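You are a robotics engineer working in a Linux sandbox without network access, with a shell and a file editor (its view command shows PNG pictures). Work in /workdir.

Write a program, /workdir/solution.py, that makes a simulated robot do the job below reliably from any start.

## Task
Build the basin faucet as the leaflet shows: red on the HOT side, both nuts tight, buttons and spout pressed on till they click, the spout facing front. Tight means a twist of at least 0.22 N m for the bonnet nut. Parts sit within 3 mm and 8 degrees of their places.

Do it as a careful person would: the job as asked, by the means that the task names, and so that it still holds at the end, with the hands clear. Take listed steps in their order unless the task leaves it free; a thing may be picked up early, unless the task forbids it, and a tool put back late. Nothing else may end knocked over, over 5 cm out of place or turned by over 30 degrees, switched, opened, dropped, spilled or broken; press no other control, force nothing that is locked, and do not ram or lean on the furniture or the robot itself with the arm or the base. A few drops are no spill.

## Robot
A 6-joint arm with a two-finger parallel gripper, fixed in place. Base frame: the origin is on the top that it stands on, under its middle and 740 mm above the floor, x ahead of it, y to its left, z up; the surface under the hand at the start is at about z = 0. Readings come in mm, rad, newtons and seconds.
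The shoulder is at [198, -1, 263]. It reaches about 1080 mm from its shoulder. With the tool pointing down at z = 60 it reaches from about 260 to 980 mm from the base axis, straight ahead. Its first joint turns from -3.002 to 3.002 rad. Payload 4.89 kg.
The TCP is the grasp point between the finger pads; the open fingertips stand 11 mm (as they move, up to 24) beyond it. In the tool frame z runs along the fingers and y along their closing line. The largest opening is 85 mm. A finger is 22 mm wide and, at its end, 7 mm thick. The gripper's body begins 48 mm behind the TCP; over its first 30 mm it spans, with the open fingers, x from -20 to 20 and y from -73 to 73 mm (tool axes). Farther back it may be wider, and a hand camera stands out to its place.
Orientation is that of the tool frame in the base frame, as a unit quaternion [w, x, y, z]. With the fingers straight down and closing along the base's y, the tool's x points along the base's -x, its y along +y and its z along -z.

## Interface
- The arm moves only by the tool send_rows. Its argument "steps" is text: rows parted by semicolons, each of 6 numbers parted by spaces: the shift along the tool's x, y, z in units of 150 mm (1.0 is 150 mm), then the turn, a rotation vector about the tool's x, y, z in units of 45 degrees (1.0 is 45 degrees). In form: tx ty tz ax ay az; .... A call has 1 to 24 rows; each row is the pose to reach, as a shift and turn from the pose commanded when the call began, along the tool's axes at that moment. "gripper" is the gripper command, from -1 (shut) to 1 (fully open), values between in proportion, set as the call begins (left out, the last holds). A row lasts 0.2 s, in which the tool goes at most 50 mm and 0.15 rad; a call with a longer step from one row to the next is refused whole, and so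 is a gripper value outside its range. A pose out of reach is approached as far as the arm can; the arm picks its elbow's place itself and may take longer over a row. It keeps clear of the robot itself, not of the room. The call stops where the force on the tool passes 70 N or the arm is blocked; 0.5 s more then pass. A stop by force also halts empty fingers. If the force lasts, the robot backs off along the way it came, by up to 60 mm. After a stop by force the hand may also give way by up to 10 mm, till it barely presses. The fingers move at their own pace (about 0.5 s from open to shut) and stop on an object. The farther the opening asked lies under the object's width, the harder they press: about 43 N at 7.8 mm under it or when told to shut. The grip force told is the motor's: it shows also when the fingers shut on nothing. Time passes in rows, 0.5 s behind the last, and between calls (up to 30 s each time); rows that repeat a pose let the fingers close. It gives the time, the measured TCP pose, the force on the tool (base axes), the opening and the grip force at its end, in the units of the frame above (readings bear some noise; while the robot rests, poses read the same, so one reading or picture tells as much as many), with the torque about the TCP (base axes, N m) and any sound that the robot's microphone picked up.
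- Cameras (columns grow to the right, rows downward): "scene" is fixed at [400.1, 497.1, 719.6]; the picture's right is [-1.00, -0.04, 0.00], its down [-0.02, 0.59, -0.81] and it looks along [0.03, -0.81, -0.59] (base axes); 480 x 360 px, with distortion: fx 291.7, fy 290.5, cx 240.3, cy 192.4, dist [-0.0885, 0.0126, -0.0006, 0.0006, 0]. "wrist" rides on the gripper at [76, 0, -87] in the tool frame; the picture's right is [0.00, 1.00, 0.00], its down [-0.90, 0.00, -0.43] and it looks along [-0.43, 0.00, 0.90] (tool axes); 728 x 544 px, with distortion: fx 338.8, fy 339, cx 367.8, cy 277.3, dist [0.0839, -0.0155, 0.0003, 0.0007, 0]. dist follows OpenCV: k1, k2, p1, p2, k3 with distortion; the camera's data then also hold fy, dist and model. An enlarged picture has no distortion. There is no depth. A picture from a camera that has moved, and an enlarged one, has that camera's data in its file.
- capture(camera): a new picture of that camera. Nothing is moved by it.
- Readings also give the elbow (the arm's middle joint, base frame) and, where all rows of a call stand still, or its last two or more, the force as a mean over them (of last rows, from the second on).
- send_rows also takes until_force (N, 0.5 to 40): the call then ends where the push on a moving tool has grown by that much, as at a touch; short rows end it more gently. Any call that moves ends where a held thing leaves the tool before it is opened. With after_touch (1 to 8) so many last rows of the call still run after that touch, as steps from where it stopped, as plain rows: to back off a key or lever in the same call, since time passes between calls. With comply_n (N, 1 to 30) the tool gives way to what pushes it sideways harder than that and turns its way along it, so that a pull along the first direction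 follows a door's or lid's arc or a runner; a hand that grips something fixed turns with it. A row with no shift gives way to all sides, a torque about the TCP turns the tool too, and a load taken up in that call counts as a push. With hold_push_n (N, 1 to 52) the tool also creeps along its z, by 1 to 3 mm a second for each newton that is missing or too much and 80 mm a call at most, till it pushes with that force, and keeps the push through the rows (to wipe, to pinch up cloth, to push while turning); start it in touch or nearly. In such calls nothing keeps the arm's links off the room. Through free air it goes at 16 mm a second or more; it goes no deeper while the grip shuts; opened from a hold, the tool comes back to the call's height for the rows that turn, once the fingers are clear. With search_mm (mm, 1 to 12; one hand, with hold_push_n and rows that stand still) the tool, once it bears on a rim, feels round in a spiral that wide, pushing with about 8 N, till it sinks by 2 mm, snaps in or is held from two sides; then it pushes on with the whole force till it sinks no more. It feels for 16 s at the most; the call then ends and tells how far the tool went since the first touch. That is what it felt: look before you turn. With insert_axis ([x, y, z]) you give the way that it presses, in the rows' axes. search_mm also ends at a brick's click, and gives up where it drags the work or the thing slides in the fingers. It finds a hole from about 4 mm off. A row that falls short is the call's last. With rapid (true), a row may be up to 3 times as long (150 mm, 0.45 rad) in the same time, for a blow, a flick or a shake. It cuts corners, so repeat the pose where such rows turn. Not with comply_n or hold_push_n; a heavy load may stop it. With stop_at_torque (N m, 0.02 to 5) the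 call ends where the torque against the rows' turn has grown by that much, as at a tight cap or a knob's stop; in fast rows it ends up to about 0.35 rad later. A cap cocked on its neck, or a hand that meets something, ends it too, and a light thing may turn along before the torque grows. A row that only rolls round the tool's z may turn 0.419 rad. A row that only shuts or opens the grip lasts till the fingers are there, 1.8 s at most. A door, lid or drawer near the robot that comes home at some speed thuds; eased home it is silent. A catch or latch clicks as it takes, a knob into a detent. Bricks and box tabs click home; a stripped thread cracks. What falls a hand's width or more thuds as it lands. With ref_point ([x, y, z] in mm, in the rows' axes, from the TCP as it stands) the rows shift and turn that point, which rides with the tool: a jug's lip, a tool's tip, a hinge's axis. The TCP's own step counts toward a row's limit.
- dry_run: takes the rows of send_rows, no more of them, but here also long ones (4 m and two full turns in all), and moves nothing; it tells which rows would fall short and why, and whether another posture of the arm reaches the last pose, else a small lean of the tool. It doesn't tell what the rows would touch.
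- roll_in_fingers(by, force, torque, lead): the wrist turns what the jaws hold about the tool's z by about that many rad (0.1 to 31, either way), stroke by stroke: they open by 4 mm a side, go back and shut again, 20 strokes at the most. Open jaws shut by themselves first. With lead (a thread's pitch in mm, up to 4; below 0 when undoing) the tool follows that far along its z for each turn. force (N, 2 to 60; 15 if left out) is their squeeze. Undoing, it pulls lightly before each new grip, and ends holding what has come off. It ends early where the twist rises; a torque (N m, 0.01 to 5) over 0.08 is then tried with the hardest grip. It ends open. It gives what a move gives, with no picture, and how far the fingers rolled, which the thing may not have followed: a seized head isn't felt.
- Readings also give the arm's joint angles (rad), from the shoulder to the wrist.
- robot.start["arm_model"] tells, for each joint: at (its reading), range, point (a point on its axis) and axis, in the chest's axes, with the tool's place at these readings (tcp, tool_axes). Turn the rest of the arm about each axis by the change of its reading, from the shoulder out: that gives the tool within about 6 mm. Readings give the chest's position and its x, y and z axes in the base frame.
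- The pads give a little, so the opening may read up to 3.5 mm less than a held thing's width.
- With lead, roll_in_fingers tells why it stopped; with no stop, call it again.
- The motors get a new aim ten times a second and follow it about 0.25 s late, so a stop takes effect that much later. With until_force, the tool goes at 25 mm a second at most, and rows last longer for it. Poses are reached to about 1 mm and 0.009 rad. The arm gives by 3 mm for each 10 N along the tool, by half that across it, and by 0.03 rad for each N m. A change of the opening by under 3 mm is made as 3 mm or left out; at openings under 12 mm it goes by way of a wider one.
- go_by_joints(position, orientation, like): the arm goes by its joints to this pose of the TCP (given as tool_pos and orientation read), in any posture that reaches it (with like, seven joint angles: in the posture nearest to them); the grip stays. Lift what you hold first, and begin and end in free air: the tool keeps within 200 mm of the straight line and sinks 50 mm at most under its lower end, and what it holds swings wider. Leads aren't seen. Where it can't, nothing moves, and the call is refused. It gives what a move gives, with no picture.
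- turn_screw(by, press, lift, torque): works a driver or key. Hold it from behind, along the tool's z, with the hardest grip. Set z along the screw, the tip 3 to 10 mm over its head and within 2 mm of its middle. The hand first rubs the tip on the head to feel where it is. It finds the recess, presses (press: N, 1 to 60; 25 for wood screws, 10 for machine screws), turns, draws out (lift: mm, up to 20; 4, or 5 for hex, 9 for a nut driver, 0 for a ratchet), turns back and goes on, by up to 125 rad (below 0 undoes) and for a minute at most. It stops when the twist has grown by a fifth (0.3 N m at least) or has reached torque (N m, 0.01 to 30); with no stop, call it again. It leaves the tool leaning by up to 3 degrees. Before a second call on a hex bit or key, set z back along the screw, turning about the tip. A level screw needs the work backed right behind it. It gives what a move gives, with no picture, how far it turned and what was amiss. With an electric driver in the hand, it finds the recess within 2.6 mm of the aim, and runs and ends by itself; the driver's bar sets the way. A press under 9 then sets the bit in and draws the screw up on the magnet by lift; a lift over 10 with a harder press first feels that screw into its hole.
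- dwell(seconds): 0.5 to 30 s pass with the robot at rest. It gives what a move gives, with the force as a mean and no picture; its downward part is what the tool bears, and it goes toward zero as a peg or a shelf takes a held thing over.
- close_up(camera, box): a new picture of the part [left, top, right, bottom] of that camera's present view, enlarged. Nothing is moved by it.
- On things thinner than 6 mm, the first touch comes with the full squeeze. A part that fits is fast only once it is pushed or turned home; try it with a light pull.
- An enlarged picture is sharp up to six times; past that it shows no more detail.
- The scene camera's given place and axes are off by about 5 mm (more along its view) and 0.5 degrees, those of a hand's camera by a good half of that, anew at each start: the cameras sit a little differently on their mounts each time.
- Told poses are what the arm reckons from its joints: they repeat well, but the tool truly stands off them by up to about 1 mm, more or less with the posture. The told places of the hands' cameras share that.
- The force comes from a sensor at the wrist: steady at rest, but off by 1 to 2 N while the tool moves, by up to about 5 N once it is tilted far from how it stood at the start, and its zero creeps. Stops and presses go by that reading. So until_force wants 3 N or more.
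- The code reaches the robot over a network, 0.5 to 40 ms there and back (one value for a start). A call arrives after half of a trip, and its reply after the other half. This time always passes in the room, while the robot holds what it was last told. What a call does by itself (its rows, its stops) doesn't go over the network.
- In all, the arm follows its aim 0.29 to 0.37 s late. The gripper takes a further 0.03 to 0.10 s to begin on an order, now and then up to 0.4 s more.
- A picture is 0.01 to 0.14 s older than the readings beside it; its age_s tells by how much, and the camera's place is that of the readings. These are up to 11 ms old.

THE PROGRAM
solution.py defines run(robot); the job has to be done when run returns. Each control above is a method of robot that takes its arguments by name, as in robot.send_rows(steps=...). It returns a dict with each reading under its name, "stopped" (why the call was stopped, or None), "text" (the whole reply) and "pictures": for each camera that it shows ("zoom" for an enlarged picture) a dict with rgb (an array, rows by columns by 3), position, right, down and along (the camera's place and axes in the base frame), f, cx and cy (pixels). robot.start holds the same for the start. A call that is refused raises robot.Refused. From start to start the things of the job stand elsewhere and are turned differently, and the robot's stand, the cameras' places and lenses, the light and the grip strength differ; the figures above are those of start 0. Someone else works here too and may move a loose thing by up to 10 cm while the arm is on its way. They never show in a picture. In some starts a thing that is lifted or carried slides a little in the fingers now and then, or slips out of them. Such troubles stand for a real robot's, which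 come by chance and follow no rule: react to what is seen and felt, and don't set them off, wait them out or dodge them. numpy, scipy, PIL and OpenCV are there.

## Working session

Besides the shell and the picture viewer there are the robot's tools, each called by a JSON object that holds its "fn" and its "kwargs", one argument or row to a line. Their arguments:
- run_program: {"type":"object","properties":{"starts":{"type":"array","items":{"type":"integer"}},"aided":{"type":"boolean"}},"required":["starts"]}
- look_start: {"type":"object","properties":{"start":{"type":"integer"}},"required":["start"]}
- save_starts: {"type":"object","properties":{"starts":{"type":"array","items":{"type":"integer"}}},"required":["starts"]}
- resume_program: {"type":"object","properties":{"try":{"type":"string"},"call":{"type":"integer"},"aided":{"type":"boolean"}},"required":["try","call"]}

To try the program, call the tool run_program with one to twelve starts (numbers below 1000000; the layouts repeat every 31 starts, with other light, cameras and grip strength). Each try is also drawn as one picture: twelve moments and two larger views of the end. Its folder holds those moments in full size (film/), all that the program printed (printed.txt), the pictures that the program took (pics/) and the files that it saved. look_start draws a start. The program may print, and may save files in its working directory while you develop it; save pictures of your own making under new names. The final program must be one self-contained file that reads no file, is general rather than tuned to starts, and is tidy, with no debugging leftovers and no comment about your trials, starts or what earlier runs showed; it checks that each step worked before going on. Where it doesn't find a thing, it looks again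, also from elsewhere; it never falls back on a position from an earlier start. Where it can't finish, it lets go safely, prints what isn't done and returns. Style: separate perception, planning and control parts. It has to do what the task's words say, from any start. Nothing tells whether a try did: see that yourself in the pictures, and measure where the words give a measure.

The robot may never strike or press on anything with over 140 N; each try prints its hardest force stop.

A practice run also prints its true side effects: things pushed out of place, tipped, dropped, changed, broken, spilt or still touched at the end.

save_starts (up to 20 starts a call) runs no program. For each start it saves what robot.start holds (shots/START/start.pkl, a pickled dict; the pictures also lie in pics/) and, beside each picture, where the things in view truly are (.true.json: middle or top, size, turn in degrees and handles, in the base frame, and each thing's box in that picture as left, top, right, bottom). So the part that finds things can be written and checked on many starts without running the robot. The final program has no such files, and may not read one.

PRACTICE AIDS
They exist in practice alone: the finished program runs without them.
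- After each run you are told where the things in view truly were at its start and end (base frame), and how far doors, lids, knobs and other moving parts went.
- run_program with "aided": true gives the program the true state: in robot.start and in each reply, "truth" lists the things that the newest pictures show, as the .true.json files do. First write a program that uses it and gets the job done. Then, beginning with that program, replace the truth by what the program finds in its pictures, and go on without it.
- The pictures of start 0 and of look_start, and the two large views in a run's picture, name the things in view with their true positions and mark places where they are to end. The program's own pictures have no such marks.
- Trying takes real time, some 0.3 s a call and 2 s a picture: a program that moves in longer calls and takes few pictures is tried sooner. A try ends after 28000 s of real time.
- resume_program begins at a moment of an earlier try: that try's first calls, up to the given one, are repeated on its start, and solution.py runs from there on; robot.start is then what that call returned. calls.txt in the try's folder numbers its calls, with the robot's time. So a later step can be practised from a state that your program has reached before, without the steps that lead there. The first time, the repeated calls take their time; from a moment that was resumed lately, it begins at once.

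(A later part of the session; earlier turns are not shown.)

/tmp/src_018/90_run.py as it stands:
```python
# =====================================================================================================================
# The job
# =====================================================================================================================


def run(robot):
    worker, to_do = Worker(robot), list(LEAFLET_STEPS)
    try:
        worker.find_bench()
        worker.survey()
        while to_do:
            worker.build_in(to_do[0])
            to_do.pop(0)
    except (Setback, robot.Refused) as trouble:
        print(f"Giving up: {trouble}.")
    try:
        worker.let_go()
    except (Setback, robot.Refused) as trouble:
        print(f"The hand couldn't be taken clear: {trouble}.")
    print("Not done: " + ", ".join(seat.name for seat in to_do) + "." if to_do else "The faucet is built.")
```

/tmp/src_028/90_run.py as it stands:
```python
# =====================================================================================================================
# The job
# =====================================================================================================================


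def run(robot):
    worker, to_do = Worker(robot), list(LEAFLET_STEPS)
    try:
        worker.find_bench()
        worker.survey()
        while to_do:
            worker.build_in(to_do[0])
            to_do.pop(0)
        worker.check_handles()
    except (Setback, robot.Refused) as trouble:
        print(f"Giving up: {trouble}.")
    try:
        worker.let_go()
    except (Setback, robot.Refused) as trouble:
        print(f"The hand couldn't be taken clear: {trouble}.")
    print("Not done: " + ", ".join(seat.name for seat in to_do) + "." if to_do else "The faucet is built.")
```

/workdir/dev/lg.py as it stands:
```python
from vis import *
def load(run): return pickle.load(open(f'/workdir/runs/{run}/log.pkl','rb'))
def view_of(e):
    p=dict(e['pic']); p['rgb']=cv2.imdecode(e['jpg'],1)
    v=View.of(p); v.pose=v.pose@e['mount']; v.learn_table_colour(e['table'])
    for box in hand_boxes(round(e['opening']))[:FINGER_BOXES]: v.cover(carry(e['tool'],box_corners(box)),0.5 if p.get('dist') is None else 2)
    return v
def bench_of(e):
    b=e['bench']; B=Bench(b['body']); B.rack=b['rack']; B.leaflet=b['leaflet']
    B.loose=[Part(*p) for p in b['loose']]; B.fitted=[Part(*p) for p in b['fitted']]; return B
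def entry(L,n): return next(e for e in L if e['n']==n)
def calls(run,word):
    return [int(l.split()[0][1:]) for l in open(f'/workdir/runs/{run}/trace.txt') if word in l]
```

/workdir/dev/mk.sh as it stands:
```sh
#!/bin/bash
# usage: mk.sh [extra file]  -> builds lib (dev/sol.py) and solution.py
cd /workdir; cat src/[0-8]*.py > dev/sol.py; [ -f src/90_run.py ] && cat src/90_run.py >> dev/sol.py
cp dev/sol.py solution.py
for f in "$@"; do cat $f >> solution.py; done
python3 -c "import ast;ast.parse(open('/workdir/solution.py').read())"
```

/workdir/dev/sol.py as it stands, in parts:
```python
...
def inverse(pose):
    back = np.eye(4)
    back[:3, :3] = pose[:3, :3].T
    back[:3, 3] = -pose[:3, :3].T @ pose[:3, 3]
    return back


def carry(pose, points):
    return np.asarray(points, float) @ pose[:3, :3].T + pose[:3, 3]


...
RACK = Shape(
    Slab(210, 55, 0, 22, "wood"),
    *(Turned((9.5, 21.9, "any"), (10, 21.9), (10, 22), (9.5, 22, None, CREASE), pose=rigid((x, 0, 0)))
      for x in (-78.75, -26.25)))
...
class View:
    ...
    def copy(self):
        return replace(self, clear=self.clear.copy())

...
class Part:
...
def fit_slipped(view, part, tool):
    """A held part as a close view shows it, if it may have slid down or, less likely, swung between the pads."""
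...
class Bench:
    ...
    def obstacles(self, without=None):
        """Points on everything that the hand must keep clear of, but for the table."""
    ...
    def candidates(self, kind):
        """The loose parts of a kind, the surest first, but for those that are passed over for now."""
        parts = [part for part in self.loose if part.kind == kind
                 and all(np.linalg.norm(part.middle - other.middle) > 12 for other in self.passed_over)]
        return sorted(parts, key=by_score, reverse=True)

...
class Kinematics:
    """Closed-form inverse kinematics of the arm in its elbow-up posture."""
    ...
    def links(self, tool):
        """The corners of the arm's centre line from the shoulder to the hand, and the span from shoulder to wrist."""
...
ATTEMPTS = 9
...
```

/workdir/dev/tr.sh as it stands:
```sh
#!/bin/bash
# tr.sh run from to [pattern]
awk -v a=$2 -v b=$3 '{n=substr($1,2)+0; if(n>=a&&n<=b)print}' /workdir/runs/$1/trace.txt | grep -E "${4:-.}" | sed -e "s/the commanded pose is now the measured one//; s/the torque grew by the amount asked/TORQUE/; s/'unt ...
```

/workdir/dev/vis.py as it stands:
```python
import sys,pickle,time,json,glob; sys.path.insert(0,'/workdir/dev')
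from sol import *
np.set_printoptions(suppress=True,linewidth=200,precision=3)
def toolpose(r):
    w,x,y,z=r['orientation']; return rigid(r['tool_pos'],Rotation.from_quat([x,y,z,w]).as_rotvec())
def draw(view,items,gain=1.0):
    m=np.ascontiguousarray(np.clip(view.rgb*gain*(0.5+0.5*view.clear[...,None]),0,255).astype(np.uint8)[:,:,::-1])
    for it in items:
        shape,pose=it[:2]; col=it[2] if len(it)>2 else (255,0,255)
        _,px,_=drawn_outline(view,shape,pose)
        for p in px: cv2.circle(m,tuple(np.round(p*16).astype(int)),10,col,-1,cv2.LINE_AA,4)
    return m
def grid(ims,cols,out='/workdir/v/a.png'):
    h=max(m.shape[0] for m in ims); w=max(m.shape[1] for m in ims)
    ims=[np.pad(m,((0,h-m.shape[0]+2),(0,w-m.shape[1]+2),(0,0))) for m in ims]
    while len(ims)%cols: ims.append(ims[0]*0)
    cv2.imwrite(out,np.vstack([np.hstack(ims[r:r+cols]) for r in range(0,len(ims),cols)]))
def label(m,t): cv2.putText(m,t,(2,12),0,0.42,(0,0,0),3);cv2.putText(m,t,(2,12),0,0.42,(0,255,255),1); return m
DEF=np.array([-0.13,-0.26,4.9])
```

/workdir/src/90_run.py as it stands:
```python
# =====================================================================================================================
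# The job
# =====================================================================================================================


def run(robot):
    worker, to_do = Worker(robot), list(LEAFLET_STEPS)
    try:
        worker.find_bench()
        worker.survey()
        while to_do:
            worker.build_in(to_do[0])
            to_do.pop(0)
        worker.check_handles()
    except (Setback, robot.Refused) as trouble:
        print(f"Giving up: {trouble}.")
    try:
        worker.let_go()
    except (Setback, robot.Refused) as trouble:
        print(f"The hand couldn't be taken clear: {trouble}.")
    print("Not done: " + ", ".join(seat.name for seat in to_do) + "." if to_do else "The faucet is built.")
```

```bash
cd /workdir; cat > /tmp/f.py <<'E'
SEED=3; ATTEMPTS=6; FAULTS={10:[],11:['drop'],12:['drop']}
E
dev/mk.sh dev/dbg.py /tmp/f.py dev/x_fault.py
```

```text
(no output)
```

{"fn": "run_program", "kwargs": {
  "starts": [140,141,142,143,144,145],
  "aided": true
}}

```text
start 140: the program ran to its end; ended at 469 s after 220 calls; force stops 0; side effects: none; picture: runs/044_start140/film.png
truly, at the start (base frame, mm): valve cartridge middle [23.0, 838.0, 37.0], turned 56.0 degrees; trim cover middle [264.0, 298.0, 17.0], turned -107.0 degrees; cross handle middle [380.0, 516.0, 9.0], turned -30.0 degrees; valve cartridge middle [194.0, 672.0, 14.0], turned -100.0 degrees; trim cover middle [147.0, 481.0, 17.0], turned -14.0 degrees; cross handle middle [268.0, 378.0, 9.0], turned -1.0 degrees; spout seal middle [352.0, 677.0, 5.0], turned -108.0 degrees; lift rod middle [346.0, 863.0, 63.0], turned -96.0 degrees; bonnet nut middle [175.0, 764.0, 7.0], turned 74.0 degrees; index button middle [449.0, 197.0, 8.0], turned -66.0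 degrees; bonnet nut middle [161.0, 827.0, 7.0], turned -104.0 degrees; index button middle [366.0, 343.0, 8.0], turned 118.0 degrees; swan spout middle [382.0, 805.0, 98.0], turned 84.0 degrees; leaflet middle [572.0, 514.0, 133.0], turned -102.0 degrees
truly, at the end (base frame, mm): valve cartridge middle [23.0, 838.0, 37.0], turned 56.0 degrees; trim cover middle [264.0, 298.0, 17.0], turned -107.0 degrees; cross handle middle [380.0, 516.0, 9.0], turned -30.0 degrees; valve cartridge middle [199.0, 671.0, 14.0], turned -101.0 degrees; trim cover middle [147.0, 481.0, 17.0], turned -14.0 degrees; cross handle middle [268.0, 378.0, 9.0], turned -1.0 degrees; spout seal middle [254.0, 550.0, 55.0], turned -89.0 degrees; lift rod middle [277.0, 548.0, 87.0], turned 93.0 degrees; bonnet nut middle [159.0, 823.0, 7.0], turned -105.0 degrees; index button middle [366.0, 343.0, 8.0], turned 118.0 degrees; swan spout middle [215.0, 551.0, 137.0], turned -91.0 degrees; leaflet middle [572.0, 514.0, 133.0], turned -102.0 degrees
spout: (injected)
spout: there was no room to take the spout
lift rod: (injected)

start 141: the program ran to its end; ended at 512 s after 213 calls; force stops 0; side effects: none; picture: runs/044_start141/film.png
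truly, at the start (base frame, mm): valve cartridge middle [838.0, -48.0, 37.0], turned 151.0 degrees; trim cover middle [616.0, -140.0, 17.0], turned -38.0 degrees; cross handle middle [377.0, -263.0, 9.0], turned 84.0 degrees; valve cartridge middle [584.0, -356.0, 37.0], turned 52.0 degrees; trim cover middle [326.0, -345.0, 17.0], turned -73.0 degrees; cross handle middle [254.0, -478.0, 9.0], turned -11.0 degrees; lift rod middle [792.0, -365.0, 63.0], turned 157.0 degrees; bonnet nut middle [708.0, -106.0, 7.0], turned 163.0 degrees; index button middle [297.0, -414.0, 8.0], turned 174.0 degrees; bonnet nut middle [804.0, -218.0, 7.0], turned -153.0 degrees; index button middle [434.0, -407.0, 8.0], turned -177.0 degrees; swan spout middle [726.0, -382.0, 98.0], turned -23.0 degrees
truly, at the end (base frame, mm): valve cartridge middle [838.0, -48.0, 37.0], turned 151.0 degrees; trim cover middle [616.0, -140.0, 17.0], turned -38.0 degrees; cross handle middle [377.0, -263.0, 9.0], turned 84.0 degrees; valve cartridge middle [584.0, -356.0, 37.0], turned 52.0 degrees; trim cover middle [326.0, -345.0, 17.0], turned -73.0 degrees; cross handle middle [254.0, -478.0, 9.0], turned -11.0 degrees; spout seal middle [550.0, -254.0, 55.0], turned -151.0 degrees; lift rod middle [775.0, -354.0, 63.0], turned 156.0 degrees; bonnet nut middle [708.0, -106.0, 7.0], turned 163.0 degrees; index button middle [297.0, -414.0, 8.0], turned 174.0 degrees; bonnet nut middle [804.0, -218.0, 7.0], turned -153.0 degrees; index button middle [434.0, -407.0, 8.0], turned -177.0 degrees; swan spout middle [878.0, -366.0, 21.0], turned 39.0 degrees; valve rack middle [800.0, -363.0, 22.0], turned 156.0 degrees; leaflet middle [623.0, -579.0, 133.0], turned -179.0 degrees
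spout: (injected)
spout: there was no room to take the spout
spout: there was no room to take the spout
spout: there was no room to take the spout
spout: there was no room to take the spout
spout: there was no room to take the spout
FAILED the spout failed 6 times

start 142: the program ran to its end; ended at 1238 s after 411 calls; force stops 0; side effects: none; picture: runs/044_start142/film.png
truly, at the start (base frame, mm): valve cartridge middle [430.0, 258.0, 37.0], turned -122.0 degrees; trim cover middle [939.0, -321.0, 17.0], turned 97.0 degrees; cross handle middle [480.0, -286.0, 9.0], turned -107.0 degrees; valve cartridge middle [391.0, -208.0, 37.0], turned 10.0 degrees; trim cover middle [591.0, -474.0, 17.0], turned -16.0 degrees; cross handle middle [632.0, -111.0, 9.0], turned 128.0 degrees; spout seal middle [429.0, -175.0, 5.0], turned 125.0 degrees; lift rod middle [374.0, 56.0, 63.0], turned -60.0 degrees; bonnet nut middle [384.0, -95.0, 7.0], turned -12.0 degrees; index button middle [839.0, -380.0, 8.0], turned -68.0 degrees; bonnet nut middle [328.0, -58.0, 7.0], turned -67.0 degrees; index button middle [715.0, -221.0, 8.0], turned -146.0 degrees; swan spout middle [437.0, 30.0, 98.0], turned 120.0 degrees; leaflet middle [776.0, 23.0, 133.0], turned -38.0 degrees; valve rack middle [360.0, 78.0, 22.0], turned -60.0 degrees
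truly, at the end (base frame, mm): valve cartridge middle [430.0, 258.0, 37.0], turned -122.0 degrees; trim cover middle [939.0, -321.0, 17.0], turned 97.0 degrees; cross handle middle [480.0, -286.0, 9.0], turned -107.0 degrees; valve cartridge middle [391.0, -208.0, 37.0], turned 10.0 degrees; trim cover middle [591.0, -474.0, 17.0], turned -16.0 degrees; cross handle middle [632.0, -111.0, 9.0], turned 128.0 degrees; lift rod middle [374.0, 56.0, 63.0], turned -60.0 degrees; bonnet nut middle [384.0, -95.0, 7.0], turned -12.0 degrees; bonnet nut middle [328.0, -58.0, 7.0], turned -67.0 degrees; swan spout middle [574.0, -198.0, 41.0], turned -44.0 degrees; valve rack middle [360.0, 79.0, 22.0], turned -60.0 degrees
spout: (injected)
spout: no spout was found
spout: no spout was found
spout: no spout was found
spout: no spout was found
spout: no spout was found
FAILED the spout failed 6 times

start 143: the program ran to its end; ended at 1464 s after 737 calls; force stops 0; side effects: none; picture: runs/044_start143/film.png
truly, at the start (base frame, mm): valve cartridge middle [538.0, -409.0, 37.0], turned 109.0 degrees; trim cover middle [132.0, -292.0, 17.0], turned 145.0 degrees; cross handle middle [102.0, -386.0, 9.0], turned 52.0 degrees; valve cartridge middle [766.0, -450.0, 37.0], turned -45.0 degrees; trim cover middle [266.0, -263.0, 17.0], turned -156.0 degrees; cross handle middle [338.0, -393.0, 9.0], turned -121.0 degrees; spout seal middle [670.0, -205.0, 5.0], turned -67.0 degrees; lift rod middle [747.0, -328.0, 63.0], turned -179.0 degrees; bonnet nut middle [612.0, -109.0, 7.0], turned -36.0 degrees; index button middle [178.0, -451.0, 8.0], turned 145.0 degrees; bonnet nut middle [683.0, -141.0, 7.0], turned 110.0 degrees; index button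 middle [236.0, -456.0, 8.0], turned 154.0 degrees; swan spout middle [694.0, -370.0, 98.0], turned 1.0 degrees
truly, at the end (base frame, mm): valve cartridge middle [538.0, -409.0, 37.0], turned 109.0 degrees; trim cover middle [132.0, -292.0, 17.0], turned 145.0 degrees; cross handle middle [102.0, -386.0, 9.0], turned 52.0 degrees; valve cartridge middle [766.0, -450.0, 37.0], turned -45.0 degrees; trim cover middle [266.0, -263.0, 17.0], turned -156.0 degrees; cross handle middle [338.0, -393.0, 9.0], turned -121.0 degrees; spout seal middle [450.0, -254.0, 55.0], turned -75.0 degrees; lift rod middle [753.0, -336.0, 63.0], turned 161.0 degrees; bonnet nut middle [612.0, -109.0, 7.0], turned -36.0 degrees; index button middle [178.0, -451.0, 8.0], turned 145.0 degrees; bonnet nut middle [683.0, -141.0, 7.0], turned 110.0 degrees; index button middle [236.0, -456.0, 8.0], turned 154.0 degrees; swan spout middle [495.0, 67.0, 11.0], turned 50.0 degrees
spout: (injected)
spout: the spout couldn't be taken in a way to fit it
spout: the spout couldn't be taken in a way to fit it
spout: the spout couldn't be taken in a way to fit it
spout: the spout couldn't be taken in a way to fit it
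spout: the spout couldn't be taken in a way to fit it
FAILED the spout failed 6 times

start 144: the program ran to its end; ended at 624 s after 244 calls; force stops 0; side effects: none; picture: runs/044_start144/film.png
truly, at the start (base frame, mm): valve cartridge middle [797.0, -430.0, 37.0], turned -38.0 degrees; trim cover middle [138.0, -414.0, 17.0], turned -145.0 degrees; cross handle middle [226.0, -319.0, 9.0], turned -65.0 degrees; valve cartridge middle [474.0, -429.0, 37.0], turned -64.0 degrees; trim cover middle [273.0, -195.0, 17.0], turned -178.0 degrees; cross handle middle [118.0, -304.0, 9.0], turned 104.0 degrees; spout seal middle [791.0, -195.0, 5.0], turned 10.0 degrees; lift rod middle [707.0, -338.0, 63.0], turned -162.0 degrees; bonnet nut middle [638.0, -221.0, 7.0], turned -153.0 degrees; bonnet nut middle [711.0, -126.0, 7.0], turned 172.0 degrees; index button middle [393.0, -370.0, 8.0], turned 3.0 degrees; swan spout middle [669.0, -394.0, 98.0], turned 18.0 degrees; valve rack middle [731.0, -329.0, 22.0], turned -162.0 degrees; leaflet middle [450.0, -588.0, 133.0], turned 180.0 degrees
truly, at the end (base frame, mm): valve cartridge middle [797.0, -430.0, 37.0], turned -38.0 degrees; trim cover middle [138.0, -414.0, 17.0], turned -145.0 degrees; cross handle middle [226.0, -319.0, 9.0], turned -65.0 degrees; valve cartridge middle [474.0, -429.0, 37.0], turned -64.0 degrees; trim cover middle [273.0, -195.0, 17.0], turned -178.0 degrees; cross handle middle [118.0, -304.0, 9.0], turned 104.0 degrees; lift rod middle [707.0, -341.0, 63.0], turned -163.0 degrees; bonnet nut middle [643.0, -192.0, 7.0], turned 158.0 degrees; bonnet nut middle [711.0, -126.0, 7.0], turned 172.0 degrees; swan spout middle [797.0, -230.0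, 11.0], turned -173.0 degrees; valve rack middle [732.0, -332.0, 22.0], turned -163.0 degrees
spout: (injected)
spout: there was no room to take the spout
spout: the fingers met something on their way to the spout
spout: the fingers met something on their way to the spout
spout: the fingers met something on their way to the spout
spout: the fingers met something on their way to the spout
FAILED the spout failed 6 times

start 145: the program ran to its end; ended at 451 s after 217 calls; force stops 0; side effects: none; picture: runs/044_start145/film.png
truly, at the start (base frame, mm): valve cartridge middle [926.0, -188.0, 37.0], turned -147.0 degrees; trim cover middle [400.0, -330.0, 17.0], turned -3.0 degrees; cross handle middle [456.0, -415.0, 9.0], turned 35.0 degrees; valve cartridge middle [570.0, -349.0, 37.0], turned 111.0 degrees; trim cover middle [279.0, -200.0, 17.0], turned -77.0 degrees; cross handle middle [277.0, -527.0, 9.0], turned 98.0 degrees; spout seal middle [619.0, -117.0, 5.0], turned 110.0 degrees; lift rod middle [867.0, -388.0, 63.0], turned 142.0 degrees; bonnet nut middle [682.0, -321.0, 7.0], turned 150.0 degrees; index button middle [307.0, -353.0, 8.0], turned -75.0 degrees; bonnet nut middle [775.0, -165.0, 7.0], turned -171.0 degrees; index button middle [308.0, -267.0, 8.0], turned 31.0 degrees; swan spout middle [799.0, -388.0, 98.0], turned -39.0 degrees; leaflet middle [546.0, -592.0, 133.0], turned 177.0 degrees
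truly, at the end (base frame, mm): valve cartridge middle [926.0, -188.0, 37.0], turned -147.0 degrees; trim cover middle [400.0, -330.0, 17.0], turned -3.0 degrees; cross handle middle [456.0, -415.0, 9.0], turned 35.0 degrees; valve cartridge middle [570.0, -349.0, 37.0], turned 111.0 degrees; trim cover middle [279.0, -200.0, 17.0], turned -77.0 degrees; cross handle middle [277.0, -527.0, 9.0], turned 98.0 degrees; spout seal middle [550.0, -254.0, 55.0], turned 88.0 degrees; lift rod middle [548.0, -277.0, 87.0], turned -121.0 degrees; bonnet nut middle [682.0, -320.0, 7.0], turned 150.0 degrees; index button middle [307.0, -353.0, 8.0], turned -75.0 degrees; bonnet nut middle [775.0, -165.0, 7.0], turned -171.0 degrees; index button middle [308.0, -267.0, 8.0], turned 31.0 degrees; swan spout middle [550.0, -215.0, 137.0], turned 180.0 degrees; leaflet middle [546.0, -593.0, 133.0], turned 177.0 degrees
spout: (injected)
lift rod: (injected)
```

```bash
cd /workdir; for s in 141 143 144; do echo == $s; W=200 dev/tr.sh 044_start$s 60 330 'INJ|SETB|bring|odd|fit_free|grasps|heard|drag|check_load' | sed 's/spout spout//' | cut -c1-175 | awk 'NR<=26'; done
```

```text
== 141
[63 117s] check_load 3.50 -> True 
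[66 123s] check_load -> True 
[67 124s] bring spout seal -> Placing(c0.3 o43 seat1 [ 0. -6. 67.]) 
[79 150s] fit_freely -> spout@[-192.8 82.4 22.5] lean3.0 q0.52 (1.7s)
[79 150s] grasps spout@[-192.8 82.4 22.5] lean3.0 q0.50 spout -> [Grasp(c0.4 o34 w16 fit1 tilt0 [ 3. 0. 118.07]), Grasp(c2.3 o34 w16 fit1 tilt0 [ -3. 0. 118.07])] 
[86 162s] check_load 3.50 -> True (6.2s)
[89 176s] INJECT drop [-39.5 14. 96.6]
[91 179s] SETBACK (injected)
[103 207s] odd [(' spout', (-343.7, 128.5), [-11.0, 59.0], 93, 47.0)]
[105 214s] odd [(' spout', (-343.7, 128.5), [-11.0, 59.0], 93, 47.0)]
[108 223s] odd [(' spout', (-343.7, 128.5), [-11.0, 59.0], 93, 47.0)]
[110 230s] odd [(' spout', (-343.7, 128.5), [-11.0, 59.0], 93, 47.0)]
[112 240s] odd [(' spout', (-343.7, 128.5), [-11.0, 59.0], 93, 47.0)]
[114 250s] odd [(' spout', (-343.7, 128.5), [-11.0, 59.0], 93, 47.0)]
[120 262s] fit_freely -> spout@[-421.6 167.6 16.7] lean95.4 q0.94 
[120 262s] grasps spout@[-421.6 167.6 16.7] lean95.4 q0.75 spout -> [] 
[120 262s] drag spout@[-421.6 167.6 16.7] lean95.4 q0.37 -> [, [-0.71 0.71 0. ]] 
[123 271s] drag_clear spout@[-421.6 167.6 16.7] lean95.4 q0.37 -> None 
[123 271s] SETBACK there was no room to take the spout
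[134 300s] odd [(' spout', (-344.7, 126.5), [-11.0, 58.0], 93, 46.0)]
[139 312s] fit_freely -> spout@[-421.2 167.8 16.7] lean95.8 q0.95 
[139 312s] grasps spout@[-421.2 167.8 16.7] lean95.8 q0.77 spout -> [] 
[139 312s] drag spout@[-421.2 167.8 16.7] lean95.8 q0.38 -> [, [-0.71 0.71 0. ]] 
[142 320s] drag_clear spout@[-421.2 167.8 16.7] lean95.8 q0.38 -> None 
[142 320s] SETBACK there was no room to take the spout
[153 347s] odd [(' spout', (-345.7, 125.5), [-11.0, 57.0], 93, 45.0)]
== 143
[64 131s] check_load 3.50 -> True (6.2s)
[67 143s] INJECT drop [-84.8 26.5 89.9]
[69 145s] SETBACK (injected)
[80 174s] odd [(' spout', (-294.1, 17.1), [-12.0, 55.0], 98, 98.0)]
[82 181s] odd [(' spout', (-294.1, 17.1), [-12.0, 55.0], 98, 98.0)]
[84 189s] odd [(' spout', (-294.1, 17.1), [-12.0, 55.0], 98, 98.0)]
[86 196s] odd [(' spout', (-294.1, 17.1), [-12.0, 55.0], 98, 98.0)]
[88 206s] odd [(' spout', (-294.1, 17.1), [-12.0, 55.0], 98, 98.0)]
[90 212s] odd [(' spout', (-294.1, 17.1), [-12.0, 55.0], 98, 98.0)]
[92 224s] odd [(' spout', (-294.1, 17.1), [-12.0, 55.0], 98, 98.0)]
[97 235s] fit_freely -> spout@[-258.4 92.2 44.3] lean102.3 q0.99 
[97 235s] grasps spout@[-258.4 92.2 44.3] lean102.3 q0.74 spout -> [Grasp(c42.2 o34 w16 fit1 tilt54 [47.4 -0. 57.37]), Grasp(c42.6 o34 w16 fit1 tilt54 [-47.4 0. 57.37]), Grasp
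[104 252s] check_load 3.50 -> True (3.0s)
[108 266s] bring spout -> Placing(c26.2 o34 seat0 [ -40. -240. 12.5]) 
[113 274s] odd [(' spout', (-45.4, -327.5), [-5.0, 27.0], 92, 49.0)]
[118 284s] fit_freely -> spout@[ -37.4 -242.6 13.4] lean91.5 q0.82 
[118 284s] grasps spout@[ -37.4 -242.6 13.4] lean91.5 q0.77 spout -> [Grasp(c10.5 o34 w16 fit1 tilt36 [25.74 0. 62.26]), Grasp(c10.7 o34 w16 fit1 tilt36 [32.79 0. 71.97]), Gra
[125 296s] check_load 3.50 -> False (2.9s)
[128 303s] bring spout -> Placing(c25.7 o34 seat0 [ -40. -240. 12.5]) 
[133 313s] odd [(' spout', (-45.4, -327.5), [-5.0, 27.0], 92, 50.0)]
[138 322s] fit_freely -> spout@[ -38.6 -242.7 13.4] lean91.5 q0.82 
[138 322s] grasps spout@[ -38.6 -242.7 13.4] lean91.5 q0.74 spout -> [Grasp(c10.4 o34 w16 fit1 tilt36 [25.74 0. 62.26]), Grasp(c10.5 o34 w16 fit1 tilt36 [32.79 0. 71.97]), Gra
[145 334s] check_load 3.50 -> False (3.0s)
[148 341s] bring spout -> Placing(c25.7 o34 seat0 [ -40. -240. 12.5]) 
[153 350s] odd [(' spout', (-46.4, -327.5), [-5.0, 27.0], 92, 50.0)]
[158 359s] fit_freely -> spout@[ -39.5 -242.9 13.4] lean91.5 q0.82 
== 144
[66 131s] check_load 3.50 -> True (6.1s)
[69 144s] send 3 {g: -0.29} [-46.5 17.8 214.6] j6 -1.759 F [0.1, -0.5, 0.3] Mz 0.01 w 30.0 g 0.1 heard: thud
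[69 144s] INJECT drop [-44.8 19. 96.2]
[71 146s] SETBACK (injected)
[83 174s] odd [(' spout', (-350.1, -22.6), [-10.0, 52.0], 93, 121.0)]
[85 181s] odd [(' spout', (-350.1, -22.6), [-10.0, 52.0], 93, 121.0)]
[90 192s] fit_freely -> spout@[-409.9 -83.9 19.7] lean97.7 q0.99 
[90 192s] grasps spout@[-409.9 -83.9 19.7] lean97.7 q0.79 spout -> [] 
[90 192s] drag spout@[-409.9 -83.9 19.7] lean97.7 q0.40 -> [, [-0.26 0.97 0. ]] 
[94 206s] drag_clear spout@[-409.9 -83.9 19.7] lean97.7 q0.40 -> None 
[94 206s] SETBACK there was no room to take the spout
[105 236s] odd [(' spout', (-347.1, -30.6), [-5.0, 27.0], 92, -173.0)]
[110 249s] fit_freely -> spout@[-411. -89.6 13.3] lean91.5 q0.96 
[110 249s] grasps spout@[-411. -89.6 13.3] lean91.5 q0.94 spout -> [Grasp(c10.8 o34 w16 fit1 tilt36 [25.74 0. 62.26]), Grasp(c10.9 o34 w16 fit1 tilt36 [32.79 0. 71.97]), Grasp
[116 260s] SETBACK the fingers met something on their way to the spout
[127 288s] odd [(' spout', (-347.1, -30.6), [-5.0, 27.0], 92, -173.0)]
[132 301s] fit_freely -> spout@[-412. -89.6 13.3] lean91.5 q0.96 
[132 301s] grasps spout@[-412. -89.6 13.3] lean91.5 q0.92 spout -> [Grasp(c10.7 o34 w16 fit1 tilt36 [25.74 0. 62.26]), Grasp(c10.8 o34 w16 fit1 tilt36 [32.79 0. 71.97]), Grasp
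[138 312s] SETBACK the fingers met something on their way to the spout
[149 339s] odd [(' spout', (-347.1, -30.6), [-5.0, 27.0], 92, -173.0)]
[154 352s] fit_freely -> spout@[-411.9 -89.3 13.3] lean91.5 q0.96 
[154 352s] grasps spout@[-411.9 -89.3 13.3] lean91.5 q0.94 spout -> [Grasp(c10.8 o34 w16 fit1 tilt36 [25.74 0. 62.26]), Grasp(c10.9 o34 w16 fit1 tilt36 [32.79 0. 71.97]), Gras
[161 368s] SETBACK the fingers met something on their way to the spout
[172 396s] odd [(' spout', (-347.1, -30.6), [-5.0, 27.0], 92, -173.0)]
[174 403s] odd [(' spout', (-347.1, -30.6), [-5.0, 27.0], 92, -173.0)]
[176 411s] odd [(' spout', (-347.1, -30.6), [-5.0, 27.0], 92, -173.0)]
```

```bash
cd /workdir/dev; cat > t24.py <<'E'
from lg import *
ims=[]
for s,n in ((141,110),(142,100),(144,150),(143,130)):
    L=load(f'044_start{s}')
    es=[e for e in L if e['pic'].get('dist') is not None and e['truth'] and e['n']>70 and any('spout' in t['name'] and t['tilt']>20 and 'seal' not in t['name'] for t in e['truth'])]
    def d(e):
        t=[t for t in e['truth'] if t['name']=='swan spout'][0]; return np.linalg.norm(np.array(t['centre'])-e['tool'][:3,3])
    e=min(es[:25],key=d); v=view_of(e); b=bench_of(e); print(s,e['n'])
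    ims.append(label(cv2.resize(draw(v,[(p.look,p.pose) for p in b.candidates('spout')],1.2),None,fx=.75,fy=.75),f"{s} {e['n']}"))
grid(ims,2)
E
python3 t24.py
```

```text
141 114
142 95
144 85
143 92
```

View /workdir/v/a.png

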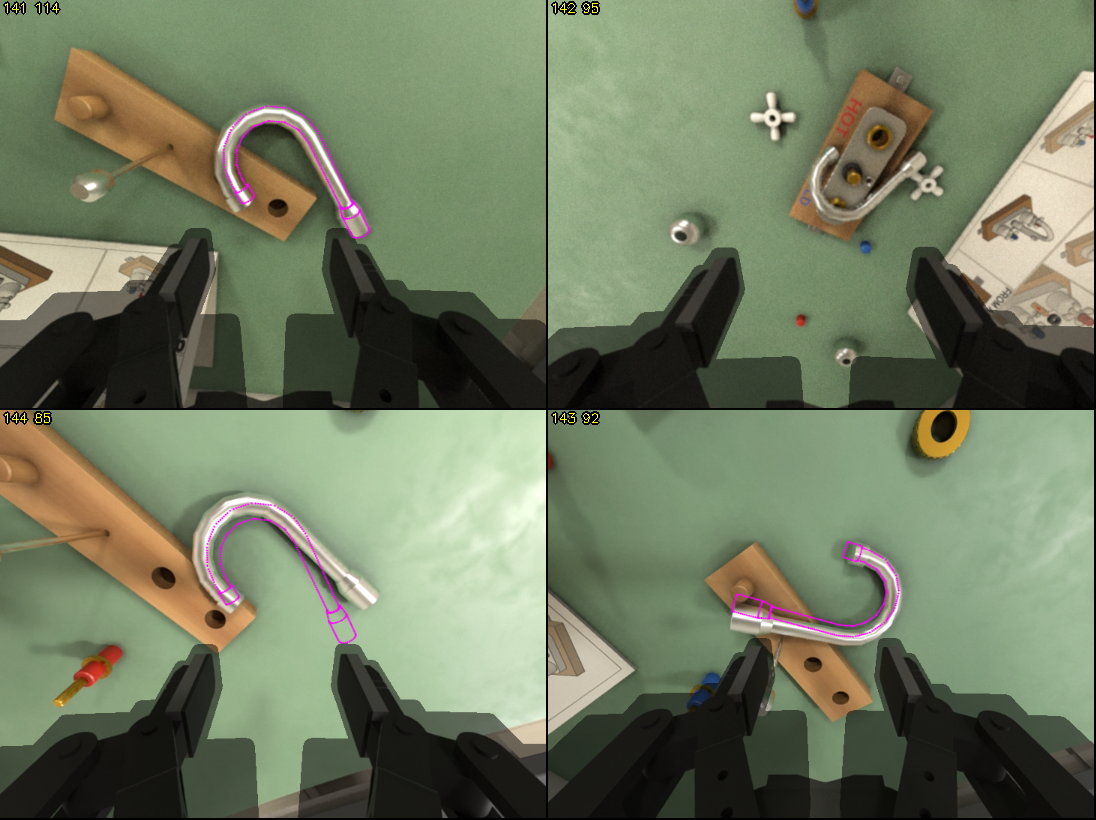

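```bash
cd /workdir; W=220 dev/tr.sh 044_start143 118 128 | cut -c1-200;  W=220 dev/tr.sh 044_start144 110 117 | cut -c1-200; W=220 dev/tr.sh 044_start140 95 175 'SETB|bring|odd|fit_|grasps|heard|drag|check_load|uf' | cut -c1-170; cd dev; cat > t24.py <<'E'
from lg import *
ims=[]
L=load('044_start143'); e=entry(L,125); v=view_of(e); p=Part(e['load'][0],e['tool']@e['load'][1])
ims.append(draw(v,[(p.look,p.pose),(p.look,fit_slipped(v,p,e['tool']).pose,(255,255,0))],1.2))
L=load('044_start144'); e=[e for e in L if e['n']<=115][-1]; v=view_of(e); b=bench_of(e); p=b.candidates('spout')[0]
ims.append(draw(v,[(p.look,p.pose),(RACK,b.rack)],1.2)); print(e['n'])
grid([cv2.resize(m,None,fx=.75,fy=.75) for m in ims],2)
E
python3 t24.py
```

```text
[118 284s] truth [(' spout', (-45.4, -327.5), -5.0, 92, 49.0)]
[118 284s] fit_freely -> spout@[ -37.4 -242.6 13.4] lean91.5 q0.82 
[118 284s] grasps spout@[ -37.4 -242.6 13.4] lean91.5 q0.77 spout -> [Grasp(c10.5 o34 w16 fit1 tilt36 [25.74 0. 62.26]), Grasp(c10.7 o34 w16 fit1 tilt36 [32.79 0. 71.97]), Grasp(c10.8 o34 w16 fit1 til
[121 289s] pinpoint -> spout@[ -36.8 -240.4 13.4] lean91.5 q0.82 
[122 290s] send 2 [-121.3 -376. 92.1] j6 -0.504 F [-0.2, 1.0, -0.3] Mz 0.05 w 34.0 g 0.0 
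[123 296s] send 24 {uf: 6} [ -71.7 -296.2 27.9] j6 -0.604 F [0.1, 0.6, -0.1] Mz 0.01 w 34.0 g 0.0 
[124 296s] send 1 {g: -1.0} [ -71.7 -296.3 27.9] j6 -0.606 F [-0.1, 0.9, 0.0] Mz 0.07 w 15.9 g 38.8 
[125 296s] fit_in_hand -> spout@[ -37.1 -241.2 11.8] lean91.0 q0.23 
[125 296s] fit_slipped -> spout@[ -39.6 -241.8 18.2] lean93.8 q0.31 (2.6s)
[125 296s] check_load 3.50 -> False (2.9s)
[127 302s] send 2 [ -71.9 -297.2 70.2] j6 -0.654 F [-0.1, 0.0, -2.7] Mz -0.04 w 15.9 g 38.7 
[128 303s] send 2 [ -71.9 -297.2 70.2] j6 -0.654 F [-0.2, -0.1, -2.6] Mz -0.04 w 15.9 g 38.7 
[128 303s] bring spout -> Placing(c25.7 o34 seat0 [ -40. -240. 12.5]) 
[110 249s] truth [(' spout', (-347.1, -30.6), -5.0, 92, -173.0)]
[110 249s] fit_freely -> spout@[-411. -89.6 13.3] lean91.5 q0.96 
[110 249s] grasps spout@[-411. -89.6 13.3] lean91.5 q0.94 spout -> [Grasp(c10.8 o34 w16 fit1 tilt36 [25.74 0. 62.26]), Grasp(c10.9 o34 w16 fit1 tilt36 [32.79 0. 71.97]), Grasp(c11.0 o34 w16 fit1 tilt3
[113 254s] pinpoint -> spout@[-412.5 -90.1 13.3] lean91.5 q0.85 
[114 255s] send 2 [-254.5 -45.9 85.9] j6 2.342 F [1.4, 0.4, -3.0] Mz -0.02 w 34.4 g 0.1 
[115 259s] send 22 {uf: 6} [-312.1 -54.8 49.9] j6 2.449 F [1.2, 0.6, -3.1] Mz -0.06 w 34.4 g 0.0 the forearm leant on something, up to 58 N | hardest press of base, trunk or arm so far: 55 N | stops s
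[116 260s] send 4 [-254.9 -47. 84.6] j6 2.347 F [1.4, 0.4, -3.6] Mz -0.03 w 34.4 g 0.0 the forearm leant on something, up to 16 N | hardest press of base, trunk or arm so far: 55 N | stops so far: 1
[116 260s] SETBACK the fingers met something on their way to the spout
[117 262s] send 5 [-255.1 -47. 124.9] j6 2.347 F [1.4, 0.4, -3.0] Mz -0.03 w 34.4 g 0.0 hardest press of base, trunk or arm so far: 55 N | stops so far: 1
[106 246s] odd [('tridge', (-122.0, -66.4), [-9.0, 36.0], 82, -100.0), (' spout', (-344.0, -9.4), [-5.0, 27.0], 92, -140.0)]
[111 257s] fit_freely -> spout@[-427.2 12.1 13.3] lean91.5 q0.94 
[111 257s] grasps spout@[-427.2 12.1 13.3] lean91.5 q0.89 spout -> [Grasp(c11.3 o34 w16 fit1 tilt36 [25.74 0. 62.26]), Grasp(c11.8 o34 w16 fit1 tilt36 [32.79 0. 71.97]), 
[119 273s] fit_in_hand -> spout@[-428.8 12.1 15.9] lean92.4 q0.35 
[119 273s] fit_slipped -> spout@[-427. 11. 21.5] lean96.3 q0.37 (2.5s)
[119 273s] check_load 3.50 -> True (2.9s)
[123 285s] fit_in_hand -> spout@[ -0.8 -4.9 145.1] lean0.3 q0.36 
[123 285s] fit_slipped -> spout@[ -0.1 -4.3 144.3] lean1.7 q0.42 (3.0s)
[123 285s] check_load -> True (3.4s)
[124 290s] bring spout -> Placing(c0.2 o34 seat1 [ 0. -6. 59.]) (3.7s)
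[129 304s] send 12 {uf: 12} [ 18.9 -6.3 133.7] j6 -0.663 F [-0.2, -1.9, -1.9] Mz -0.11 w 16.1 g 39.4 heard: snap | stopped in row 5: touch
[135 314s] odd [('tridge', (-121.0, -61.4), [-9.0, 37.0], 82, -101.0)]
[140 323s] fit_freely -> rod@[-314.4 84.6 4.7] lean2.2 q0.55 
[140 323s] grasps rod@[-314.4 84.6 4.7] lean2.2 q0.58 lift rod -> [Grasp(c3.2 o31 w13 fit1 tilt0 [ 0. 0. 119.63]), Grasp(c3.2 o31 w13 fit1 tilt0 [ 0. 0. 119.63]), Grasp(c
[147 330s] fit_in_hand -> rod@[-312.4 80.9 4.8] lean2.7 q0.61 
[147 330s] fit_slipped -> rod@[-311.7 79.6 4.3] lean3.9 q0.71 
[147 330s] check_load 3.50 -> True 
[152 339s] SETBACK (injected)
[166 366s] odd [('tridge', (-121.0, -61.4), [-9.0, 37.0], 82, -101.0), ('ft rod', (-199.0, 89.6), [-7.0, 16.0], 87, -52.0)]
[168 373s] odd [('tridge', (-121.0, -61.4), [-9.0, 37.0], 82, -101.0), ('ft rod', (-199.0, 89.6), [-7.0, 16.0], 87, -52.0)]
[173 383s] fit_freely -> rod@[-165.1 42.8 1.9] lean87.5 q0.92 
[173 383s] grasps rod@[-165.1 42.8 1.9] lean87.5 q0.94 lift rod -> [Grasp(c43.9 o25 w13 fit1 tilt72 [97.67 0. 54.61]), Grasp(c44.1 o25 w13 fit1 tilt72 [-97.67 0. 54.61]),
113
```

View /workdir/v/a.png

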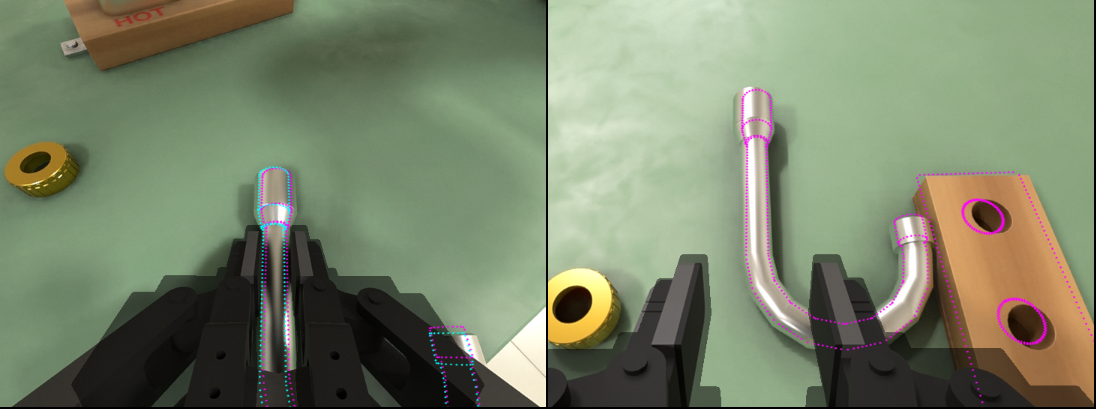

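```bash
cd /workdir; grep -l 'leant' runs/*/trace.txt; grep -h 'leant' runs/0[34]*/trace.txt | cut -c1-220 | head; cd dev; cat > t26.py <<'E'
from lg import *
L=load('044_start144'); e=[e for e in L if e['n']<=115][-1]; b=bench_of(e)
kin=Kinematics(pickle.load(open(f"/workdir/shots/{144%31}/start.pkl",'rb')))
tool=e['tool'].copy(); tool[:3,3]=carry(b.body,(-312.1,-54.8,49.9))
c=kin.links(tool)[0]; print(carry(inverse(b.body),c).round())
pts=b.obstacles(); along=np.linspace(c[1:-1],c[2:],12).reshape(-1,3); d,i=KDTree(pts).query(along); k=d.argmin(); print(d[k],carry(inverse(b.body),[along[k],pts[i[k]]]).round(), len(pts),(pts[:,2]>80).sum())
print(kin.upper_arm,kin.forearm,kin.aside,kin.wrist,kin.tool)
E
python3 t26.py
```

```text
runs/044_start140/trace.txt
runs/044_start144/trace.txt
[117 272s]    send 22 {'until_force': 6} [-370.3  -40.    30.4] j6 -2.843 F [1.0, -0.4, 0.8] Mz 0.07 w 34.4 g 0.0 the forearm leant on something, up to 19 N
[118 273s]    send 1 {'gripper': -1.0} [-370.2  -39.5   30.8] j6 -2.845 F [1.1, 0.0, 1.0] Mz 0.03 w 16.1 g 39.8 the forearm leant on something, up to 25 N
[120 278s]    send 4  [-370.   -40.    61.8] j6 -2.843 F [0.8, 0.0, -1.0] Mz 0.0 w 16.1 g 39.2 the forearm leant on something, up to 26 N
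[115 259s]    send 22 {'until_force': 6} [-312.1  -54.8   49.9] j6 2.449 F [1.2, 0.6, -3.1] Mz -0.06 w 34.4 g 0.0 the forearm leant on something, up to 58 N | hardest press of base, trunk or arm so far: 55 N | stops so f
[116 260s]    send 4  [-254.9  -47.    84.6] j6 2.347 F [1.4, 0.4, -3.6] Mz -0.03 w 34.4 g 0.0 the forearm leant on something, up to 16 N | hardest press of base, trunk or arm so far: 55 N | stops so far: 1
[137 310s]    send 20 {'until_force': 6} [-303.9  -56.6   47.6] j6 2.436 F [1.0, 1.0, -3.2] Mz -0.1 w 34.4 g 0.0 the forearm leant on something, up to 59 N | hardest press of base, trunk or arm so far: 55 N | stops so fa
[138 312s]    send 4  [-250.9  -45.2   78.5] j6 2.344 F [1.8, 0.5, -3.8] Mz -0.03 w 34.4 g 0.1 the forearm leant on something, up to 19 N | hardest press of base, trunk or arm so far: 55 N | stops so far: 2
[160 366s]    send 24 {'until_force': 6} [-316.8  -58.7   55.5] j6 2.468 F [1.0, 1.0, -3.1] Mz -0.11 w 34.4 g 0.0 the forearm leant on something, up to 67 N | hardest press of base, trunk or arm so far: 56 N | stops so f
[161 368s]    send 4  [-258.1  -48.4   90.6] j6 2.365 F [1.6, 0.4, -3.2] Mz -0.02 w 34.4 g 0.0 the forearm leant on something, up to 16 N | hardest press of base, trunk or arm so far: 56 N | stops so far: 3
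[241 618s]    send 22 {'until_force': 6} [-314.2  -47.7   52.3] j6 2.405 F [1.6, 0.0, -3.2] Mz 0.03 w 34.4 g 0.1 the forearm leant on something, up to 71 N | hardest press of base, trunk or arm so far: 66 N | stops so fa
[[ 303. -361.  263.]
 [  33. -130.  496.]
 [ 120.  -28.  496.]
 [  26.   52.  124.]
 [ -61.  -50.  125.]
 [-120.    1.  187.]
 [-178.  -16.  146.]]
48.231557892713745 [[-14.   6. 125.]
 [ -4.  -2.  78.]] 18053 4990
425.07573746396446 392.0166438712968 133.99705 99.96751999999998 242.10016798495812
```

```bash
cd /workdir; sed -n 1,75p src/30_overhead.py; W=150 dev/tr.sh 044_start142 85 150 'SETB|tops|odd|search' | head -20
```

```text
# =====================================================================================================================
# Perception: finding the large things by their colours
# =====================================================================================================================

# Each pattern lists places on or round a thing and the material to be seen there; "-" asks for anything else.
BODY_PATTERN = (
    ("wood", np.vstack([lattice(np.arange(-95, 96, 19), [-45, 38, 45], [28]), lattice([-97, -89, 89, 97], [-30, 0, 30], [28])])),
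    ("-wood", lattice([-73, -28, -16, 16, 28], [-18, -8, 8, 18], [PLATE_TOP])),
    ("-table", lattice(np.arange(-72, 73, 24), [-16, 0, 16], [PLATE_TOP])),
    ("table", np.vstack([lattice(np.arange(-90, 91, 30), [-72, 72], [10]), lattice([-128, 128], [-45, -28, 28, 45], [10])])),
)
BOSS_PATTERN = (("brass", np.array([x * X + 11.5 * level(a) + (BOSS_TOP - 2) * Z
                                    for x in BOSS_X.values() for a in np.arange(10) * np.pi / 5])),)
RACK_PATTERN = (
    ("wood", lattice(np.arange(-99, 100, 11), [-21, 21], [RACK_TOP])),
    ("wood", lattice([-99, -52, 0, 52, 99], [-12, 0, 12], [RACK_TOP])),
    ("-wood", lattice(np.arange(-90, 91, 15), [-41, 41], [10])),
    ("-wood", lattice([-118, 118], [-18, 0, 18], [10])),
)
LEAFLET_HALF, LEAFLET_HEIGHT, LEAFLET_LEAN, LEAFLET_DEPTH = 210.0, 265.0, 128.0, 193.0


def on_leaflet(xs, shares):
    """Points of the leaflet's face; its frame lies in the middle of the foot of that face, with y to the back."""
    return np.array([(x, share * LEAFLET_LEAN, share * LEAFLET_HEIGHT) for x in xs for share in shares])


LEAFLET_PATTERN = (
    ("white", on_leaflet(np.arange(-200, 201, 20), [0.03, 0.08])),
    ("table", lattice(np.arange(-200, 201, 20), [-9, -20], [0])),
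    ("white", on_leaflet([-203, -195], [0.03, 0.08, 0.14])),
    ("white", on_leaflet([195, 203], [0.03, 0.08, 0.14])),
    ("table", on_leaflet([-232, -220], [0.0, 0.03, 0.06])),
    ("table", on_leaflet([220, 232], [0.0, 0.03, 0.06])),
)


class Overhead:
    """Several views merged into maps of the materials on level planes."""

    def __init__(self, views, middle, radius, cell):
        self.views, self.cell = views, cell
        self.axis = np.arange(-radius, radius + 1, cell)
        self.cells = lattice(middle[0] + self.axis, middle[1] + self.axis, [0]).reshape(len(self.axis), -1, 3)
        self.layers = {}

    def layer(self, material, height):
        if material.startswith("-"):
            return 1 - self.layer(material[1:], height)
        if (material, height) not in self.layers:
            total, weight = 0.02 * 0.4, 0.02
            for view in self.views:
                points = self.cells + height * Z
                pixels = view.project(points)
                trust = sample(view.clear, pixels, cv2.BORDER_CONSTANT) * unit(view.eye - points)[..., 2] ** 4
                total, weight = total + trust * sample(view.materials[material], pixels), weight + trust
            self.layers[material, height] = (total / weight).astype(np.float32)
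        return self.layers[material, height]

    def find(self, pattern, headings, allowed, count=1):
        """The best places of a pattern among the allowed cells, as pairs of score and pose."""
        places = np.argwhere(allowed)
        if not len(places):
            return []
        scores = np.ones((len(headings), len(places)), np.float32)
        for row, angle in zip(scores, headings):
            for material, points in pattern:
                steps = (carry(rigid(turn=angle * Z), points)[:, :2] / self.cell).round().astype(int)
                seen = 0
                for step, height in zip(steps, points[:, 2]):
                    i, j = np.clip(places + step, 0, len(self.axis) - 1).T
                    seen = seen + self.layer(material, round(height))[i, j]
                row *= seen / len(points)
        found, best = [], scores.max(0)
        while len(found) < count and best.max() > 0:
[93 196s] odd [(' spout', (-4.4, 5.5), [-19.0, 100.0], 62, -44.0)]
[95 204s] odd [(' spout', (-4.4, 5.5), [-19.0, 100.0], 62, -44.0)]
[97 213s] odd [(' spout', (-4.4, 5.5), [-19.0, 100.0], 62, -44.0)]
[99 222s] odd [(' spout', (-4.4, 5.5), [-19.0, 100.0], 62, -44.0)]
[101 232s] odd [(' spout', (-4.4, 5.5), [-19.0, 100.0], 62, -44.0)]
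[103 238s] odd [(' spout', (-4.4, 5.5), [-19.0, 100.0], 62, -44.0)]
[105 247s] odd [(' spout', (-4.4, 5.5), [-19.0, 100.0], 62, -44.0)]
[107 255s] odd [(' spout', (-4.4, 5.5), [-19.0, 100.0], 62, -44.0)]
[109 263s] odd [(' spout', (-4.4, 5.5), [-19.0, 100.0], 62, -44.0)]
[111 268s] odd [(' spout', (-4.4, 5.5), [-19.0, 100.0], 62, -44.0)]
[113 275s] odd [(' spout', (-4.4, 5.5), [-19.0, 100.0], 62, -44.0)]
[116 285s] odd [(' spout', (-4.4, 5.5), [-19.0, 100.0], 62, -44.0)]
[118 296s] odd [(' spout', (-4.4, 5.5), [-19.0, 100.0], 62, -44.0)]
[120 305s] odd [(' spout', (-4.4, 5.5), [-19.0, 100.0], 62, -44.0)]
[122 314s] odd [(' spout', (-4.4, 5.5), [-19.0, 100.0], 62, -44.0)]
[124 324s] odd [(' spout', (-4.4, 5.5), [-19.0, 100.0], 62, -44.0)]
[126 335s] odd [(' spout', (-4.4, 5.5), [-19.0, 100.0], 62, -44.0)]
[128 341s] odd [(' spout', (-4.4, 5.5), [-19.0, 100.0], 62, -44.0)]
[130 349s] odd [(' spout', (-4.4, 5.5), [-19.0, 100.0], 62, -44.0)]
[132 356s] tops []
```

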